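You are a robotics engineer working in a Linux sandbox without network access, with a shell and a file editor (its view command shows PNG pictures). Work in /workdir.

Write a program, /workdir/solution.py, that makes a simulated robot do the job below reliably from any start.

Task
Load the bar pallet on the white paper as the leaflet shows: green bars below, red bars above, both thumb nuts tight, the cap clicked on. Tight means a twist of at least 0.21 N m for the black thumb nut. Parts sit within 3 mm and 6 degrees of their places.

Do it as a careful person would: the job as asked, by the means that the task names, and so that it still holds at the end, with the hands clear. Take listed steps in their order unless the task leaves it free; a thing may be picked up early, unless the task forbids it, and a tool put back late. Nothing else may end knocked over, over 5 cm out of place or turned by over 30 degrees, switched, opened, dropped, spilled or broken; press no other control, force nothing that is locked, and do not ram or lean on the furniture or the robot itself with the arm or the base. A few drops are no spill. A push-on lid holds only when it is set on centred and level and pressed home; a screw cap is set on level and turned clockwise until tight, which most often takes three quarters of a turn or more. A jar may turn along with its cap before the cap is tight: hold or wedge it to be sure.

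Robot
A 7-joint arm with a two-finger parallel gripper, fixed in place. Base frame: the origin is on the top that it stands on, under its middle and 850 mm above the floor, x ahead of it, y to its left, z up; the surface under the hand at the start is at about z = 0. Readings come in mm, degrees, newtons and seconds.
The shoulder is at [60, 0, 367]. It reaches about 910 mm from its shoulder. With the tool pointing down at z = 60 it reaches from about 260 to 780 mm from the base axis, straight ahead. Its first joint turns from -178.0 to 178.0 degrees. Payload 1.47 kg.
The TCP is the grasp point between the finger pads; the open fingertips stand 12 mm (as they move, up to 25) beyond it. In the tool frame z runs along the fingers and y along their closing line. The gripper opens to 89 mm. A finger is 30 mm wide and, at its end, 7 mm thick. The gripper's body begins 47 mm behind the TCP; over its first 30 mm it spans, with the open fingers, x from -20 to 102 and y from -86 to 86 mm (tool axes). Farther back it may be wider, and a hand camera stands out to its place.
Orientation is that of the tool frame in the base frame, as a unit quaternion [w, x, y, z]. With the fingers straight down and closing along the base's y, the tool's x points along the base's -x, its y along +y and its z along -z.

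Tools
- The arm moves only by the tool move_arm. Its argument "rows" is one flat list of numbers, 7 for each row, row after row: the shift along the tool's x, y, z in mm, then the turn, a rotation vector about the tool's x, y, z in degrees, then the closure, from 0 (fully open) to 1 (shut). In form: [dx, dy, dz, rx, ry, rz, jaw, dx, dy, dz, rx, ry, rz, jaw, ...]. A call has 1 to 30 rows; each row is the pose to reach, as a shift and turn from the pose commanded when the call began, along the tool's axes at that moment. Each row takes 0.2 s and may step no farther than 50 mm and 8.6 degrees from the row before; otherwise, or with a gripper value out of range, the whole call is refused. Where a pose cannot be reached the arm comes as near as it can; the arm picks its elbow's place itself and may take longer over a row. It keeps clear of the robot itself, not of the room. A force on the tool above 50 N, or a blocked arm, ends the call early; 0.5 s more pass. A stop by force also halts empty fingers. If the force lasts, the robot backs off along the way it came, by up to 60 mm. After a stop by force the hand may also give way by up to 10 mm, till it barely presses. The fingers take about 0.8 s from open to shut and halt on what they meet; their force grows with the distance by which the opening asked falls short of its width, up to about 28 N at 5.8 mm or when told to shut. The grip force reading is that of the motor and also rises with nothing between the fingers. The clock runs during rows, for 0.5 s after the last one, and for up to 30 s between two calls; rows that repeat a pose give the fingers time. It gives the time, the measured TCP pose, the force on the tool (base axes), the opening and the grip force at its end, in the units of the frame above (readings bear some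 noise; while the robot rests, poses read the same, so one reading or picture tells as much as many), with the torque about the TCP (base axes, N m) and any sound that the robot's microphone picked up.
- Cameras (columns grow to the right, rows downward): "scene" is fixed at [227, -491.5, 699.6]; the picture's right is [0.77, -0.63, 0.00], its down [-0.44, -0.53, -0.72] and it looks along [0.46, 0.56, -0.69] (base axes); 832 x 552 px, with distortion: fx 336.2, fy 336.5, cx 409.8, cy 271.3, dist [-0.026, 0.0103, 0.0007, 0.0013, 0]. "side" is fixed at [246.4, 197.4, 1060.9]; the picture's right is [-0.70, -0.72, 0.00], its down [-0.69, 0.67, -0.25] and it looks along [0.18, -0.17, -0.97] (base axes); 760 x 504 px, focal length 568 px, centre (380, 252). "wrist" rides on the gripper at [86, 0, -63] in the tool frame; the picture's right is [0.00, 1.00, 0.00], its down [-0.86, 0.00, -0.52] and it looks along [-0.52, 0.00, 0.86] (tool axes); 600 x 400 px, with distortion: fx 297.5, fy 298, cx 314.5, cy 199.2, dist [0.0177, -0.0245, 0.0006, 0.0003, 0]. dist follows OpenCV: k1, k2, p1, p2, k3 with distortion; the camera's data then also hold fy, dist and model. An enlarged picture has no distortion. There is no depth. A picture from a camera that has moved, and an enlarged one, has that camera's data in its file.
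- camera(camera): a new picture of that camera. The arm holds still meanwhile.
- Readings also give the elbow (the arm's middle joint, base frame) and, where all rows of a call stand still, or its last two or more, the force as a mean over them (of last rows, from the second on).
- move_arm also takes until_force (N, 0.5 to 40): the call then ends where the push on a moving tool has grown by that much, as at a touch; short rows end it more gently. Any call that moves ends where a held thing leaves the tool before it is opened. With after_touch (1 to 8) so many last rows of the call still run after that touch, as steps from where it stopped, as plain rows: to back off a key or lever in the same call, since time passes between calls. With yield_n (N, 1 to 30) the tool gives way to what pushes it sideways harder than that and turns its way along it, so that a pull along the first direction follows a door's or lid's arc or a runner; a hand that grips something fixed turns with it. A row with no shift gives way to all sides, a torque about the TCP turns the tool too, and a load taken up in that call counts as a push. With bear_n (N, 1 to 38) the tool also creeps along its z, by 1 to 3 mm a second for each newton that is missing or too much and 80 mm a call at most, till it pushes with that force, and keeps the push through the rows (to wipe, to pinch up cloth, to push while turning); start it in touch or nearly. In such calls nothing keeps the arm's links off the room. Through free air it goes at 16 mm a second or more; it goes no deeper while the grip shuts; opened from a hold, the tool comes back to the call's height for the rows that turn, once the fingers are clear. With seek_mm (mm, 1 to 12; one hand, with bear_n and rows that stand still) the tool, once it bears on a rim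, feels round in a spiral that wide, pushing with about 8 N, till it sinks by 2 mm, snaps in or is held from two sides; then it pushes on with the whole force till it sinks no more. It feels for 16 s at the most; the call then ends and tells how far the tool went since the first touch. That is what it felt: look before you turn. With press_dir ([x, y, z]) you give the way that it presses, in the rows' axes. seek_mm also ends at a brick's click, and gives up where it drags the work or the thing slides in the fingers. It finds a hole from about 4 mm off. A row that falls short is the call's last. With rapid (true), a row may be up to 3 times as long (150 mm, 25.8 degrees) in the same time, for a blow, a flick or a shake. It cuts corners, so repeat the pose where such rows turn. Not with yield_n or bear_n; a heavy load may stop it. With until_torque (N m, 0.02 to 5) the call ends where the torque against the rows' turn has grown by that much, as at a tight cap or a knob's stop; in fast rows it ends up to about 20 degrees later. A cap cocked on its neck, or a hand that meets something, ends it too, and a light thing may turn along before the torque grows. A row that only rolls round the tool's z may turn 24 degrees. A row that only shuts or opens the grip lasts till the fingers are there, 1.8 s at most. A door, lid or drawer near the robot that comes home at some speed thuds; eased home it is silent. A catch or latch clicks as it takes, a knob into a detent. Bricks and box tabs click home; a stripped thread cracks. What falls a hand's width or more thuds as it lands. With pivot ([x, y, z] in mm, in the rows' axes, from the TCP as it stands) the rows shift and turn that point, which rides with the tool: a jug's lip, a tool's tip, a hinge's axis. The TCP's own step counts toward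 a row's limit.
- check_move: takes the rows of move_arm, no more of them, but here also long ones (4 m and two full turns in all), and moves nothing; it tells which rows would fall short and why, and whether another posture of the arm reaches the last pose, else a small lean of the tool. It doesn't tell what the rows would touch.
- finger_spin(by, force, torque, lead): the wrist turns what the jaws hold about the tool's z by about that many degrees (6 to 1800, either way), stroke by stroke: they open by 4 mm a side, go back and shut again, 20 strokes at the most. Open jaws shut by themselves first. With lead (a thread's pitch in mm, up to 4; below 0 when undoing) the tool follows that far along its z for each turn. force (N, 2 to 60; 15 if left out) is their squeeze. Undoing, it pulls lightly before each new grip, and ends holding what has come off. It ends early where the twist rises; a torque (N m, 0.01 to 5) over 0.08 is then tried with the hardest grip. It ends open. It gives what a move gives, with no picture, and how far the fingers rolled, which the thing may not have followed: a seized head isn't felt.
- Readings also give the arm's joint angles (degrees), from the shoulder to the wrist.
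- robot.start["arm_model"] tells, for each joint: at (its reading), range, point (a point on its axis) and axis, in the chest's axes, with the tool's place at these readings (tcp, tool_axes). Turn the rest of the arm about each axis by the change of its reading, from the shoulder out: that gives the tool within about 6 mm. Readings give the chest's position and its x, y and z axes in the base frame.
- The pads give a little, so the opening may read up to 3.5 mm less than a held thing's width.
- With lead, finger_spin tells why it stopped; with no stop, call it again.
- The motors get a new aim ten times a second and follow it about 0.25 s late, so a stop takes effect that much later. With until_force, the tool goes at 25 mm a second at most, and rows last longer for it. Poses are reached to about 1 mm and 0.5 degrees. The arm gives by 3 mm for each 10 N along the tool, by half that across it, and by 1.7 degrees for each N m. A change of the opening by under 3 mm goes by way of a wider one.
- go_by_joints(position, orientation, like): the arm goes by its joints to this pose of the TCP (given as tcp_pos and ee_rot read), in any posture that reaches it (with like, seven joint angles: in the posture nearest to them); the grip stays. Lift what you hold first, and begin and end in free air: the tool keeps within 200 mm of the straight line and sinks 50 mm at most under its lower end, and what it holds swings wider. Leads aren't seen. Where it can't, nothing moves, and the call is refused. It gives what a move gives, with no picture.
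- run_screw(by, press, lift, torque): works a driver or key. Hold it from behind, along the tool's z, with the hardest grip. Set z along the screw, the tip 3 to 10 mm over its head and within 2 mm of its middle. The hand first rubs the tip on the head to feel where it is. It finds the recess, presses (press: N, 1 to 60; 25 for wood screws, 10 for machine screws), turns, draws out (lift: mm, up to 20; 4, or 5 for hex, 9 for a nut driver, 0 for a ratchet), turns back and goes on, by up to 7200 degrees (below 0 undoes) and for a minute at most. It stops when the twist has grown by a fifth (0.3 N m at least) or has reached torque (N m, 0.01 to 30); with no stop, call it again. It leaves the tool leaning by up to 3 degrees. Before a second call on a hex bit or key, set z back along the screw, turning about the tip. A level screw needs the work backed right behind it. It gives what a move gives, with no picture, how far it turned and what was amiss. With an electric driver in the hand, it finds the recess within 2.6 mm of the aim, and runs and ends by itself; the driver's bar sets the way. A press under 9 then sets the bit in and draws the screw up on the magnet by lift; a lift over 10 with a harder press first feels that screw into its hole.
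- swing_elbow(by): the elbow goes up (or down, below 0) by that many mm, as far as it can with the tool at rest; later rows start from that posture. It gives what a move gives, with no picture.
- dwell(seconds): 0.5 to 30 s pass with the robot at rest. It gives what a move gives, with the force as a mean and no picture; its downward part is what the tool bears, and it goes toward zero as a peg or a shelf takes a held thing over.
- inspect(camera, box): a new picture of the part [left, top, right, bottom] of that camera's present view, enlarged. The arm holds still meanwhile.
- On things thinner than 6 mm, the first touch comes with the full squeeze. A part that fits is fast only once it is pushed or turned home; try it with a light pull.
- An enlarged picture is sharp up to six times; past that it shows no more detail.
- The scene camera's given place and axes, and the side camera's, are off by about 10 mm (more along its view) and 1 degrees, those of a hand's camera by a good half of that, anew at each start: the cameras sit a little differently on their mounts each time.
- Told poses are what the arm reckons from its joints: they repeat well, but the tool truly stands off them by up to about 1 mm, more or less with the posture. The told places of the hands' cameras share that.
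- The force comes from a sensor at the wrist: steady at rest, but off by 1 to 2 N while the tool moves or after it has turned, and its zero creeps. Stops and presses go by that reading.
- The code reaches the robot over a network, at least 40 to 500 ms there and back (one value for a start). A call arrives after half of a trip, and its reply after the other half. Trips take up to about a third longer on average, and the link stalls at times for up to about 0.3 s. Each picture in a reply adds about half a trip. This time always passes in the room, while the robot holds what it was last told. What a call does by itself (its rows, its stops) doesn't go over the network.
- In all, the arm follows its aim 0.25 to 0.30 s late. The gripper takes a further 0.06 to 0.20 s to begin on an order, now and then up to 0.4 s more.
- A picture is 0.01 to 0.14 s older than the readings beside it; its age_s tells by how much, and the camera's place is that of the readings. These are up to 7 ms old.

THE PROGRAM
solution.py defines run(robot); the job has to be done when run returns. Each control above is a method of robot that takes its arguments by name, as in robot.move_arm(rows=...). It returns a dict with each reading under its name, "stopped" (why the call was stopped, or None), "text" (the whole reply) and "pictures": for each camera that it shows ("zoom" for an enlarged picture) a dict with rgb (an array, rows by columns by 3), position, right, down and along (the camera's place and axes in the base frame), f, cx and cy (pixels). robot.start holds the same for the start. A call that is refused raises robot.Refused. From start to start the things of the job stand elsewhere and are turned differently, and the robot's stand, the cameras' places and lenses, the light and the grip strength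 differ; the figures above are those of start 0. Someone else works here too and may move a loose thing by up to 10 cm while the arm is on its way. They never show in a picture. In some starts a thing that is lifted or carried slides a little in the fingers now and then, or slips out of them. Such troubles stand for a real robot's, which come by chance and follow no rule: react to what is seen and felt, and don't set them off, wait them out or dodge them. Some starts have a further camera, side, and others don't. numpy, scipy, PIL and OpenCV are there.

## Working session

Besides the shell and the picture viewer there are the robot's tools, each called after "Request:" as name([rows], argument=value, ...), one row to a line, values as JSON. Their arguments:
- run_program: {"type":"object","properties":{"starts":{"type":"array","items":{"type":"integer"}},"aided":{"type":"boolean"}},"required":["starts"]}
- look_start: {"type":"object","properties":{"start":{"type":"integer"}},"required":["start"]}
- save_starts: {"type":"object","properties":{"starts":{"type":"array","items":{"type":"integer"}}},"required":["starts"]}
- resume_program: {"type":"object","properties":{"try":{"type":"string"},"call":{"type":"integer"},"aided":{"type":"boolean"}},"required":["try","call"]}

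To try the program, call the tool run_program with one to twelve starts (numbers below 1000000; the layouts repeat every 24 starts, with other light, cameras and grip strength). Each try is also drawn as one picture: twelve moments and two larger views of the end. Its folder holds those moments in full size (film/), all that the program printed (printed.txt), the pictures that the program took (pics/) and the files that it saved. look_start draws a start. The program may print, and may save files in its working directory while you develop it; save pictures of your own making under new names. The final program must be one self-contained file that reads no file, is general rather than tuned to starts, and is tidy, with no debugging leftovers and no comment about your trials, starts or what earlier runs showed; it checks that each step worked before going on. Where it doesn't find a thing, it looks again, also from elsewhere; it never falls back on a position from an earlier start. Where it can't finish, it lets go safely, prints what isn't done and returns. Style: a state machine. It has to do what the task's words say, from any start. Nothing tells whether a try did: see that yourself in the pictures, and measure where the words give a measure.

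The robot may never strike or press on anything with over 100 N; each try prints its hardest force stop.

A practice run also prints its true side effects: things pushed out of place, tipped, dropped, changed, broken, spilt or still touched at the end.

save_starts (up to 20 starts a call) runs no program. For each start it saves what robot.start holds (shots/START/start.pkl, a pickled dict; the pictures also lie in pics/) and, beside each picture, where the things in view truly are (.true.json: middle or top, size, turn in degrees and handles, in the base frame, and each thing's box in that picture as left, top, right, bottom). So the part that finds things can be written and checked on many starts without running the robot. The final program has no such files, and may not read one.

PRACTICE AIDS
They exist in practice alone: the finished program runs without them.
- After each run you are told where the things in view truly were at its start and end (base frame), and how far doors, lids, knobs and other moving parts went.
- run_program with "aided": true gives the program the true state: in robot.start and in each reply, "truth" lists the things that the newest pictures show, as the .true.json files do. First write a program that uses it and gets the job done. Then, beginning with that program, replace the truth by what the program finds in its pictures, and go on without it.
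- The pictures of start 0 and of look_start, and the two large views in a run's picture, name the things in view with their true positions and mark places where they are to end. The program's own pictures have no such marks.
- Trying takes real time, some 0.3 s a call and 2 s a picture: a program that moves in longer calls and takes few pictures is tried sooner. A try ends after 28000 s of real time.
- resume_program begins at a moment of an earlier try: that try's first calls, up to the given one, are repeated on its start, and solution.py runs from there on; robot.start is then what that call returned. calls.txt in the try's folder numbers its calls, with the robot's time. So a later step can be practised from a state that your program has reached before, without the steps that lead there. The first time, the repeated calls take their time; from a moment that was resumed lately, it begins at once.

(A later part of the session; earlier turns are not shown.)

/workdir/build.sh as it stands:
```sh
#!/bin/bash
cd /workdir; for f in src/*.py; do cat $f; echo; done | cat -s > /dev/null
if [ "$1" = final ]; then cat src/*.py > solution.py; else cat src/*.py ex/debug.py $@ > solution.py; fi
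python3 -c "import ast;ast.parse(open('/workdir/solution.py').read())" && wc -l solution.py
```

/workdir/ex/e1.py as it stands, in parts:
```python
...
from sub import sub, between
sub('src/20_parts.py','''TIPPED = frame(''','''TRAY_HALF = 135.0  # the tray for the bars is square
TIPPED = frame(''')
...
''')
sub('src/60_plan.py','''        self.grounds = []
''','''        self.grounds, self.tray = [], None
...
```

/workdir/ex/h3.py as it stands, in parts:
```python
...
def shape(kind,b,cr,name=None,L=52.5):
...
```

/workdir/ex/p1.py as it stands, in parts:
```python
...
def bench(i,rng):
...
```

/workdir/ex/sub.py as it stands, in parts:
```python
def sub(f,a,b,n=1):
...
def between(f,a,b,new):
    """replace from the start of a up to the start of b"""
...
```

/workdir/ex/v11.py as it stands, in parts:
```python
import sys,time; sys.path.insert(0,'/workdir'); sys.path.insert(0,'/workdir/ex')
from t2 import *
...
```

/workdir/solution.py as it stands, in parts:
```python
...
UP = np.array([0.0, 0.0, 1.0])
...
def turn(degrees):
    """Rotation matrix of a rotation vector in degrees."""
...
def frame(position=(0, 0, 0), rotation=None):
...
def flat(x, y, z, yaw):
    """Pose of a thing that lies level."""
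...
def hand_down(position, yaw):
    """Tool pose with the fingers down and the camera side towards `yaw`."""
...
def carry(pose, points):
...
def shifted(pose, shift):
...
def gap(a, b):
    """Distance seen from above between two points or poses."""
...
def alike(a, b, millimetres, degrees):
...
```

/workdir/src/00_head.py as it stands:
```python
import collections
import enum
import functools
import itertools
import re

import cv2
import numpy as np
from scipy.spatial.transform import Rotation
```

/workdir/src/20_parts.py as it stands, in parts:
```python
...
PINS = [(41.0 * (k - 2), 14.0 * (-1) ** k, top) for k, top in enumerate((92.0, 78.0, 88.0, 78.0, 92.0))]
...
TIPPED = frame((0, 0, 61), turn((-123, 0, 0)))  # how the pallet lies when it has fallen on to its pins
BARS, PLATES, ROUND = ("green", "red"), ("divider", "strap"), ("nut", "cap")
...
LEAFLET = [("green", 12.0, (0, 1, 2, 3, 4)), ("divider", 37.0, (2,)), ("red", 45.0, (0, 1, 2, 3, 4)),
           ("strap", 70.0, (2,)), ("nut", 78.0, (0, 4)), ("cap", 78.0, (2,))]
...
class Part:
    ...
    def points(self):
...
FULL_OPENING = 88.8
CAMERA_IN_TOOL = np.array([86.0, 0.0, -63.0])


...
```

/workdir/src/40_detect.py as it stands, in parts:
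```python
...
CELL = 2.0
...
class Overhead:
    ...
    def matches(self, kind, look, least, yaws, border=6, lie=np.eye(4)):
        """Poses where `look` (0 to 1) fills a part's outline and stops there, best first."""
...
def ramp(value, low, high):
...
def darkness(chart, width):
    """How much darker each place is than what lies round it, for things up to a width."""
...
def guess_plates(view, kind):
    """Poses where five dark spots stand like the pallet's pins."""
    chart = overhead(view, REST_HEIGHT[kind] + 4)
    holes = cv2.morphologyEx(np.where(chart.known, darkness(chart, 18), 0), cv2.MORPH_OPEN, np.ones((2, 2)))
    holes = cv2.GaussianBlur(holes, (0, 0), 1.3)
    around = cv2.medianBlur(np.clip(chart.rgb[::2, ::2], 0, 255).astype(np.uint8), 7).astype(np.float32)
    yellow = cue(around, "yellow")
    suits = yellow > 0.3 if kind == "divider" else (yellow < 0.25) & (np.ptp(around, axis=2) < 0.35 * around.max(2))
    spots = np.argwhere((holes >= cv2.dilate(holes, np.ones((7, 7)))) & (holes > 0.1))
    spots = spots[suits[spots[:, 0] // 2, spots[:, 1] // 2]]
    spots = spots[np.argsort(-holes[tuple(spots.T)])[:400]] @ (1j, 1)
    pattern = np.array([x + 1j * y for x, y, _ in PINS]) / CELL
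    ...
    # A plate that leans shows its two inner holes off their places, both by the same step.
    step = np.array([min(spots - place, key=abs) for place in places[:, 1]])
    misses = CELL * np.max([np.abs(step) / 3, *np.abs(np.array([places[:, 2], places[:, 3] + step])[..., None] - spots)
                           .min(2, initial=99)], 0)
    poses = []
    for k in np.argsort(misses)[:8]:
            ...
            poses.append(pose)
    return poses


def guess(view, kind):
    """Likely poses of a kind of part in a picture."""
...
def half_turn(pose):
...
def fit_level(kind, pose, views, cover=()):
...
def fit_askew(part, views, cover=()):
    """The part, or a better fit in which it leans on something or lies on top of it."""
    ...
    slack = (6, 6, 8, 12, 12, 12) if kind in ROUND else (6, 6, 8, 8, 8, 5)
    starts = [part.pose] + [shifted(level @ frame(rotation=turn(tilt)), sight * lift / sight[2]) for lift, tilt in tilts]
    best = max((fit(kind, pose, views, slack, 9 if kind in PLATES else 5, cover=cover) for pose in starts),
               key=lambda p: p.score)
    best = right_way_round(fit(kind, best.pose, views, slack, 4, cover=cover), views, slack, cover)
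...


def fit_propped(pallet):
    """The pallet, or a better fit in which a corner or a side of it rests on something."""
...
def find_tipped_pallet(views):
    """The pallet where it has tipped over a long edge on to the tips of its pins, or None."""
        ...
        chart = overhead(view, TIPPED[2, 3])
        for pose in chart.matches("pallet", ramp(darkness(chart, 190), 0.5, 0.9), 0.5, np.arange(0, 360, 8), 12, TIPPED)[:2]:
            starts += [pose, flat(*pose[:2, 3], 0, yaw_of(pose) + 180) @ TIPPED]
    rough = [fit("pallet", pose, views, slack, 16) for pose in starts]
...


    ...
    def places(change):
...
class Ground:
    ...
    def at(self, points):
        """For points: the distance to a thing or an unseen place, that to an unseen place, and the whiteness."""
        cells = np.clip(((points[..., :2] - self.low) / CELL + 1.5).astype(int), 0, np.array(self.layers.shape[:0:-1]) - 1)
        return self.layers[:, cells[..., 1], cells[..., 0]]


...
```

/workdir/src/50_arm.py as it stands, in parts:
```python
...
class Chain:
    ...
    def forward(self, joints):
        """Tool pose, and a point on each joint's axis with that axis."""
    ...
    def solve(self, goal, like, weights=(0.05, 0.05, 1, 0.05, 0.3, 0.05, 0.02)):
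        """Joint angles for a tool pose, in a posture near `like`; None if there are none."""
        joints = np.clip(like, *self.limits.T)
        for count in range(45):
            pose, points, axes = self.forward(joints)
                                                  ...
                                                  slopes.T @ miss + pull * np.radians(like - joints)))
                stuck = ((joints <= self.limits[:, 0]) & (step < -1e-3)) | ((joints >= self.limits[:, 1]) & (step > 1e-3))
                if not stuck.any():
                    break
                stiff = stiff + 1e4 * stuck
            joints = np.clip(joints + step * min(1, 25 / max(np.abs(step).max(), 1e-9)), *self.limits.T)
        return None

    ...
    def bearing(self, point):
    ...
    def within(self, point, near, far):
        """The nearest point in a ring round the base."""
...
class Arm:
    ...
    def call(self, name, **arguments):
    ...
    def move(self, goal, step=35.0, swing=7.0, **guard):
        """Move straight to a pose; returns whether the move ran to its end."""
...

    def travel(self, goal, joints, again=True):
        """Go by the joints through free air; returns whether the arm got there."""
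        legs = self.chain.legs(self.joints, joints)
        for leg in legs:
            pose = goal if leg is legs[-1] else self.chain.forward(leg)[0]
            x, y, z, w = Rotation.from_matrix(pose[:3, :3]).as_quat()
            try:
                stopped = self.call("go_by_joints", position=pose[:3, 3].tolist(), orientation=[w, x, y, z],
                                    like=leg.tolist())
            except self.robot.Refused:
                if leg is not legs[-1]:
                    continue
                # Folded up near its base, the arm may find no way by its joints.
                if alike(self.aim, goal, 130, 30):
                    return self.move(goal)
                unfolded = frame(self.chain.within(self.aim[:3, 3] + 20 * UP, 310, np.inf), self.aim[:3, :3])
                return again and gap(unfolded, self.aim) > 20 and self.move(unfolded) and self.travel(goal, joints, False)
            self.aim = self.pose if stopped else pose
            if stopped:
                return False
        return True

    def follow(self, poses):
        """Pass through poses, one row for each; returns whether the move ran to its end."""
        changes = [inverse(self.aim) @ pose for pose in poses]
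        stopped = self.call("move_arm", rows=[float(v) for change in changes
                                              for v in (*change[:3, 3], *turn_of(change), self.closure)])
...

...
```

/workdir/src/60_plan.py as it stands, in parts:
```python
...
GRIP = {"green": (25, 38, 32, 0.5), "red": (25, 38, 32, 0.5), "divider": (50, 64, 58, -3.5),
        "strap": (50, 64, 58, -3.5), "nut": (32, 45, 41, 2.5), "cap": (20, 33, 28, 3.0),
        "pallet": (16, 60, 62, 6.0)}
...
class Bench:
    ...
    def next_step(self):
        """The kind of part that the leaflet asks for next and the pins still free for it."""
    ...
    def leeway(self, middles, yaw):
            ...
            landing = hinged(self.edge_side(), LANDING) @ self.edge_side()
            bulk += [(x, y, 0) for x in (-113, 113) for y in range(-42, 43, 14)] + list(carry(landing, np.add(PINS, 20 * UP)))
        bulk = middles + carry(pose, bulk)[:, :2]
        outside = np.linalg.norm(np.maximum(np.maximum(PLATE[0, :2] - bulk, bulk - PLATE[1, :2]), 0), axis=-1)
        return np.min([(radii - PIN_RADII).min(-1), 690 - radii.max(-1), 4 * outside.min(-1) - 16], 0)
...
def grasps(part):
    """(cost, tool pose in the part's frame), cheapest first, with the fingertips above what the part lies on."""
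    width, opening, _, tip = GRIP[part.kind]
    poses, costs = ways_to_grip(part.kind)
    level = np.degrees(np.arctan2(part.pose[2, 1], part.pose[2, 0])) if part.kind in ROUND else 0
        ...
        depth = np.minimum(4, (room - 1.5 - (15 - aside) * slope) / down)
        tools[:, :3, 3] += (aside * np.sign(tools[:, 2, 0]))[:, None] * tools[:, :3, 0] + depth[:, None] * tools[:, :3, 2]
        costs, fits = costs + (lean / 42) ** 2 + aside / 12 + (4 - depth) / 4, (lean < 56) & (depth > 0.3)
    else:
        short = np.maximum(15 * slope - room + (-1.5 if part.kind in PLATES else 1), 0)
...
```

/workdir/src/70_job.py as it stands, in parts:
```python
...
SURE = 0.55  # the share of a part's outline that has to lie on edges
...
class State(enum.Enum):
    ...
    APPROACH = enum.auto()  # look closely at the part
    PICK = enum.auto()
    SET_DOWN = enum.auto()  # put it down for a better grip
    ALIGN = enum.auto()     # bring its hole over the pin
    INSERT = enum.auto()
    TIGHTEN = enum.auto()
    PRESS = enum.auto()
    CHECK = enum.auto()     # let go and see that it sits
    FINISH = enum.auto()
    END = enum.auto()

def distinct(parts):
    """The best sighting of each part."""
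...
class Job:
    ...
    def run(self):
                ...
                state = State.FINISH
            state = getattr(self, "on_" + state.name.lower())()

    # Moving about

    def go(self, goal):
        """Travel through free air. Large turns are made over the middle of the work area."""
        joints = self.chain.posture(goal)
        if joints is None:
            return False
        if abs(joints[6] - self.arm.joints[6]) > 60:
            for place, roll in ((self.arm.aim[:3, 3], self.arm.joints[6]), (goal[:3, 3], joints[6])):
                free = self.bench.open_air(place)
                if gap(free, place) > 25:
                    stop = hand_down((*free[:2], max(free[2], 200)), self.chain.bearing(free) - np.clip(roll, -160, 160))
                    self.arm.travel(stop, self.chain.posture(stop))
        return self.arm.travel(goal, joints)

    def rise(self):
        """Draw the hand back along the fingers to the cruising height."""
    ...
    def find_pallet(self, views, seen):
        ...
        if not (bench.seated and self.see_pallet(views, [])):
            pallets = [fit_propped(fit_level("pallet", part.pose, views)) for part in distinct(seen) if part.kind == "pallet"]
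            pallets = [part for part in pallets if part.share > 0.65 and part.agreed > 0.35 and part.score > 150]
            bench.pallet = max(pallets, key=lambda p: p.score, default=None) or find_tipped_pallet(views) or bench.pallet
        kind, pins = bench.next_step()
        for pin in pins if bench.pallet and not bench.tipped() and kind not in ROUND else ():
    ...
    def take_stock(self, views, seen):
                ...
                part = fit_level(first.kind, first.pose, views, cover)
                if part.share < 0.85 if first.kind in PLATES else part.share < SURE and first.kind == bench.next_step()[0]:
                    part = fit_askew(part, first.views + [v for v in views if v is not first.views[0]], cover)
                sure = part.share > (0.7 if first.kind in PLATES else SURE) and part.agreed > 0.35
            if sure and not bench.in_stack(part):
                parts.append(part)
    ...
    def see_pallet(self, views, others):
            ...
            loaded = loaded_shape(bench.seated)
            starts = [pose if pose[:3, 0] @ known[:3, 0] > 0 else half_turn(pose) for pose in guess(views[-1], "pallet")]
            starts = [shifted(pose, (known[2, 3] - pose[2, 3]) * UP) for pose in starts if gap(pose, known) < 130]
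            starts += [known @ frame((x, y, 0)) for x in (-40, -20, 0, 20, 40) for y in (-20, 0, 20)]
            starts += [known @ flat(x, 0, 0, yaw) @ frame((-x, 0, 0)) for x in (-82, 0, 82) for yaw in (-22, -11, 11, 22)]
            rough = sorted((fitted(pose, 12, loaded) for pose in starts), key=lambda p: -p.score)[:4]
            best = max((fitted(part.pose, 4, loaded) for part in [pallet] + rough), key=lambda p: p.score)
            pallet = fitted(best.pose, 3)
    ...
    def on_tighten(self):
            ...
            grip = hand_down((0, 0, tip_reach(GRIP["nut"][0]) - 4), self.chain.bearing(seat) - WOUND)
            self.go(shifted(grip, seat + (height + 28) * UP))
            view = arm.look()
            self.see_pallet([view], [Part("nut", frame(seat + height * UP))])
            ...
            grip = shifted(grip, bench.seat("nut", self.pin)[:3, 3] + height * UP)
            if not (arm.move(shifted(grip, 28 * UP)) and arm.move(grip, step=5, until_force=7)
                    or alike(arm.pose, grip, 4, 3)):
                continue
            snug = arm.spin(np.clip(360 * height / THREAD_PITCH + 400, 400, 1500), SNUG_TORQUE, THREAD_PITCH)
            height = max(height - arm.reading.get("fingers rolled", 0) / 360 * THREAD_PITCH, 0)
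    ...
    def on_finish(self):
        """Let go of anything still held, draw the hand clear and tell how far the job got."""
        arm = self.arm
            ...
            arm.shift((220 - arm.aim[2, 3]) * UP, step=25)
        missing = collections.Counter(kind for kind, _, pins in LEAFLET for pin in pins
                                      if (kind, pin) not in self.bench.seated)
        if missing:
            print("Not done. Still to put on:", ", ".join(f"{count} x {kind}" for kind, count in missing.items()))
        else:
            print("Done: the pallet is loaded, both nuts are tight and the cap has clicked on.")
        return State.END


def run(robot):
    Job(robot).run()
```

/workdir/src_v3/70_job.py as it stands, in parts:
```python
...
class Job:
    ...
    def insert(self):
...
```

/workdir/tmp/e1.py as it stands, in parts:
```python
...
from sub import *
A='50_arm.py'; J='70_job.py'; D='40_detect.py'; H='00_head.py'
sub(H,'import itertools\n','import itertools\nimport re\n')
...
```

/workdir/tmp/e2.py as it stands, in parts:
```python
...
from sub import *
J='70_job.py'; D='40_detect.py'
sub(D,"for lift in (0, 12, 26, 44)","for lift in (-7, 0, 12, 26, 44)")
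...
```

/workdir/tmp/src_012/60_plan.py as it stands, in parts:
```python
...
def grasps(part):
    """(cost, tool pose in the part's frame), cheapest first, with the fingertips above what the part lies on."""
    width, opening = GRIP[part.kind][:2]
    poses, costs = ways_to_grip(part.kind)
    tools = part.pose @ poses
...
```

```bash
cd /workdir; cp -r src src_v6; python3 - <<'E'
import sys; sys.path.insert(0,'/workdir/ex')
from sub import *
H='00_head.py'; P='20_parts.py'; D='40_detect.py'; A='50_arm.py'; L='60_plan.py'; J='70_job.py'
sub(H,'import collections\n','''"""Load the bar pallet as its leaflet shows.

Five green bars, the yellow divider, five red bars and the white strap go on to the pallet's pins; then both
thumb nuts are turned tight and the cap is clicked on to the middle pin. Everything is found in the hand camera's
pictures, by fitting the parts' shapes to edges. `Job`, at the end of this file, is the state machine.
Lengths are in millimetres, angles in degrees, and poses are 4 x 4 matrices in the base frame.
"""

import collections
''')
sub(P,'CAMERA_IN_TOOL = np.array([86.0, 0.0, -63.0])\n','')
sub(L,'''    width, opening, _, tip = GRIP[part.kind]
    poses, costs = ways''','''    width, opening = GRIP[part.kind][:2]
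    poses, costs = ways''')
sub(D,'''    starts = [part.pose] + [shifted(level @ frame(rotation=turn(tilt)), sight * lift / sight[2]) for lift, tilt in tilts]
''','''    starts = [part.pose] + [shifted(level @ frame(rotation=turn(tilt)), sight * lift / sight[2])
                            for lift, tilt in tilts]
''')
sub(D,'''        for pose in chart.matches("pallet", ramp(darkness(chart, 190), 0.5, 0.9), 0.5, np.arange(0, 360, 8), 12, TIPPED)[:2]:
''','''        look = ramp(darkness(chart, 190), 0.5, 0.9)
        for pose in chart.matches("pallet", look, 0.5, np.arange(0, 360, 8), 12, TIPPED)[:2]:
''')
sub(D,'''        cells = np.clip(((points[..., :2] - self.low) / CELL + 1.5).astype(int), 0, np.array(self.layers.shape[:0:-1]) - 1)
''','''        last = np.array(self.layers.shape[:0:-1]) - 1
        cells = np.clip(((points[..., :2] - self.low) / CELL + 1.5).astype(int), 0, last)
''')
sub(D,'''    step = np.array([min(spots - place, key=abs) for place in places[:, 1]])
    misses = CELL * np.max([np.abs(step) / 3, *np.abs(np.array([places[:, 2], places[:, 3] + step])[..., None] - spots)
                           .min(2, initial=99)], 0)
''','''    step = np.array([spots[np.abs(spots - place).argmin()] for place in places[:, 1]]) - places[:, 1]
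    misses = [np.abs(place[:, None] - spots).min(1, initial=99) for place in (places[:, 2], places[:, 3] + step)]
    misses = CELL * np.max(misses + [np.abs(step) / 3], 0)
''')
sub(A,'''                stuck = ((joints <= self.limits[:, 0]) & (step < -1e-3)) | ((joints >= self.limits[:, 1]) & (step > 1e-3))
''','''                stuck = (np.abs(step) > 1e-3) & np.where(step < 0, joints <= low, joints >= high)
''')
sub(A,'''        joints = np.clip(like, *self.limits.T)
''','''        low, high = self.limits.T
        joints = np.clip(like, low, high)
''')
sub(A,'''1e-9)), *self.limits.T)''','''1e-9)), low, high)''')
between(A,'    def travel(','    def follow(','''    def travel(self, goal, joints, again=True):
        """Go by the joints through free air; returns whether the arm got there."""
        legs = self.chain.legs(self.joints, joints)
        for leg in legs:
            pose = goal if leg is legs[-1] else self.chain.forward(leg)[0]
            x, y, z, w = Rotation.from_matrix(pose[:3, :3]).as_quat()
            try:
                stopped = self.call("go_by_joints", position=pose[:3, 3].tolist(), orientation=[w, x, y, z],
                                    like=leg.tolist())
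            except self.robot.Refused:
                if leg is not legs[-1]:
                    continue
                if alike(self.aim, goal, 130, 30):
                    return self.move(goal)
                return again and self.unfold() and self.travel(goal, joints, False)
            self.aim = self.pose if stopped else pose
            if stopped:
                return False
        return True

    def unfold(self):
        """Move the hand out from near the base, where the arm may find no way by its joints."""
        place = self.chain.within(self.aim[:3, 3] + 20 * UP, 310, np.inf)
        return gap(place, self.aim) > 20 and self.move(frame(place, self.aim[:3, :3]))

''')
sub(L,'''            bulk += [(x, y, 0) for x in (-113, 113) for y in range(-42, 43, 14)] + list(carry(landing, np.add(PINS, 20 * UP)))
''','''            bulk += [(x, y, 0) for x in (-113, 113) for y in range(-42, 43, 14)]
            bulk += list(carry(landing, np.add(PINS, 20 * UP)))
''')
sub(L,'''        tools[:, :3, 3] += (aside * np.sign(tools[:, 2, 0]))[:, None] * tools[:, :3, 0] + depth[:, None] * tools[:, :3, 2]
''','''        tools[:, :3, 3] += (aside * np.sign(tools[:, 2, 0]))[:, None] * tools[:, :3, 0]
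        tools[:, :3, 3] += depth[:, None] * tools[:, :3, 2]
''')
sub(J,'''                if gap(free, place) > 25:
                    stop = hand_down((*free[:2], max(free[2], 200)), self.chain.bearing(free) - np.clip(roll, -160, 160))
                    self.arm.travel(stop, self.chain.posture(stop))
''','''                stop = hand_down((*free[:2], max(free[2], 200)), self.chain.bearing(free) - np.clip(roll, -160, 160))
                posture = self.chain.posture(stop) if gap(free, place) > 25 else None
                if posture is not None:
                    self.arm.travel(stop, posture)
''')
sub(J,'''            pallets = [fit_propped(fit_level("pallet", part.pose, views)) for part in distinct(seen) if part.kind == "pallet"]
''','''            pallets = [fit_propped(fit_level("pallet", part.pose, views))
                       for part in distinct(seen) if part.kind == "pallet"]
''')
sub(J,'''            bench.pallet = max(pallets, key=lambda p: p.score, default=None) or find_tipped_pallet(views) or bench.pallet
''','''            upright = max(pallets, key=lambda p: p.score, default=None)
            bench.pallet = upright or find_tipped_pallet(views) or bench.pallet
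''')
sub(J,'''                if part.share < 0.85 if first.kind in PLATES else part.share < SURE and first.kind == bench.next_step()[0]:
                    part = fit_askew(part, first.views + [v for v in views if v is not first.views[0]], cover)
                sure = part.share > (0.7 if first.kind in PLATES else SURE) and part.agreed > 0.35
''','''                plate, wanted = first.kind in PLATES, first.kind == bench.next_step()[0]
                if (plate and part.share < 0.85) or (wanted and part.share < SURE):
                    part = fit_askew(part, first.views + [v for v in views if v is not first.views[0]], cover)
                sure = part.share > (0.7 if plate and self.tries[State.SURVEY] < 3 else SURE) and part.agreed > 0.35
''')
sub(J,'''            starts = [pose if pose[:3, 0] @ known[:3, 0] > 0 else half_turn(pose) for pose in guess(views[-1], "pallet")]
''','''            starts = [pose if pose[:3, 0] @ known[:3, 0] > 0 else half_turn(pose)
                      for pose in guess(views[-1], "pallet")]
''')
sub(J,'''            starts += [known @ flat(x, 0, 0, yaw) @ frame((-x, 0, 0)) for x in (-82, 0, 82) for yaw in (-22, -11, 11, 22)]
''','''            starts += [known @ flat(x, 0, 0, yaw) @ frame((-x, 0, 0))
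                       for x in (-82, 0, 82) for yaw in (-22, -11, 11, 22)]
''')
sub(J,'''            state = getattr(self, "on_" + state.name.lower())()
''','''            try:
                state = getattr(self, "on_" + state.name.lower())()
            except self.arm.robot.Refused as refusal:
                print("The robot refused a call:", refusal)
                state = State.END if state is State.FINISH else State.FINISH
        self.report()

    def report(self):
        missing = collections.Counter(kind for kind, _, pins in LEAFLET for pin in pins
                                      if (kind, pin) not in self.bench.seated)
        if missing:
            print("Not done. Still to put on:", ", ".join(f"{count} x {kind}" for kind, count in missing.items()))
        else:
            print("Done: the pallet is loaded, both nuts are tight and the cap has clicked on.")
''')
between(J,'''        missing = collections.Counter(kind for kind, _, pins in LEAFLET for pin in pins
                                      if (kind, pin) not in self.bench.seated)
        if missing:
            print("Not done. Still to put on:", ", ".join(f"{count} x {kind}" for kind, count in missing.items()))
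        else:
            print("Done: the pallet is loaded, both nuts are tight and the cap has clicked on.")
        return State.END''','\n\n\ndef run(robot)','        return State.END')
sub(J,'"""Let go of anything still held, draw the hand clear and tell how far the job got."""','"""Let go of anything still held and draw the hand clear."""')
sub(J,'''            if not (arm.move(shifted(grip, 28 * UP)) and arm.move(grip, step=5, until_force=7)
                    or alike(arm.pose, grip, 4, 3)):
                continue
''','''            arm.move(grip, step=5, until_force=7)
            if not alike(arm.pose, grip, 5, 3):
                continue
''')
sub(J,'''            self.go(shifted(grip, seat + (height + 28) * UP))
''','''            if not self.go(shifted(grip, seat + (height + 28) * UP)):
                continue
''')
sub(J,'''    PICK = enum.auto()
''','''    PICK = enum.auto()      # grip it and lift it
''')
sub(J,'''    INSERT = enum.auto()
    TIGHTEN = enum.auto()
    PRESS = enum.auto()
''','''    INSERT = enum.auto()    # lower it on to the pin
    TIGHTEN = enum.auto()   # turn a nut tight
    PRESS = enum.auto()     # push the cap till it snaps on
''')
sub(J,'''    FINISH = enum.auto()
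''','''    FINISH = enum.auto()    # leave the hand empty and clear
''')
E
./build.sh final; awk 'length>120' solution.py; python3 ex/v11.py | grep -- "->" | head -4; sed -n '/def on_tighten/,/def on_check/p' solution.py; tail -22 solution.py
```

```text
2111 solution.py
     [500. 308.  18.] y136 t0 sh 0.62 ag 0.46 sc 57 -> [498. 306.  12.] y135 t20 sh 1.00 ag 0.94 sc 947
     [776. 848.  20.] y152 t0 sh 0.49 ag 0.49 sc 17 -> [704. 782.  73.] y154 t15 sh 0.59 ag 0.59 sc 43
     [500. 308.  18.] y136 t0 sh 0.65 ag 0.45 sc 38 -> [498. 306.  10.] y135 t20 sh 1.00 ag 0.96 sc 995
     [500. 309.  18.] y136 t0 sh 0.64 ag 0.44 sc 24 -> [498. 306.  10.] y135 t20 sh 1.00 ag 0.96 sc 997
    def on_tighten(self):
        """Turn the nut down, gripping it anew each time at the height at which it is seen."""
        arm, bench = self.arm, self.bench
        self.held, height, tight = None, 8.0, False
        for _ in range(8):
            seat = bench.seat("nut", self.pin)[:3, 3]
            arm.grip(GRIP["nut"][1])
            if gap(arm.aim, seat) < 10:
                arm.unwind(WOUND)
            arm.shift(25 * UP)
            grip = hand_down((0, 0, tip_reach(GRIP["nut"][0]) - 4), self.chain.bearing(seat) - WOUND)
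            if not self.go(shifted(grip, seat + (height + 28) * UP)):
                continue
            view = arm.look()
            self.see_pallet([view], [Part("nut", frame(seat + height * UP))])
            nut = self.see_on_pin(view, height)
            if nut is None:
                return self.lost()
            height = nut.middle[2] - seat[2]
            if tight and height < 2:
                return State.CHECK
            grip = shifted(grip, bench.seat("nut", self.pin)[:3, 3] + height * UP)
            arm.move(grip, step=5, until_force=7)
            if not alike(arm.pose, grip, 5, 3):
                continue
            snug = arm.spin(np.clip(360 * height / THREAD_PITCH + 400, 400, 1500), SNUG_TORQUE, THREAD_PITCH)
            height = max(height - arm.reading.get("fingers rolled", 0) / 360 * THREAD_PITCH, 0)
            # The last strokes are short, because little more than this twist turns the pallet along.
            tight = snug and any(arm.spin(12, torque) for torque in NUT_TORQUES)
        return State.FINISH

    def on_press(self):
        arm = self.arm
        for push in (24, 32, 36):
            if not arm.latched:
                arm.move(shifted(self.goal, -14 * UP), step=2, until_force=push)
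            if arm.latched:
                return State.CHECK
            arm.shift(8 * UP if arm.force[2] > 10 else 3 * UP)
        arm.shift(30 * UP, step=8)
        return State.ALIGN

    def on_check(self):
        bench.seated.append((kind, self.pin))
        self.barred = []
        self.tries.clear()
        return State.CHOOSE

    def on_finish(self):
        """Let go of anything still held and draw the hand clear."""
        arm = self.arm
        if self.holding() and self.target.kind == "pallet":
            self.put_back()
        if self.holding():
            self.on_set_down()
        if self.holding():
            arm.shift(-arm.aim[2, 3] * UP, step=5, until_force=5)
            arm.grip(GRIP[self.target.kind][1])
        if arm.aim[2, 3] < 220:
            arm.shift((220 - arm.aim[2, 3]) * UP, step=25)
        return State.END


def run(robot):
    Job(robot).run()
```

```bash
cd /workdir; ./build.sh
```

```text
2168 solution.py
```

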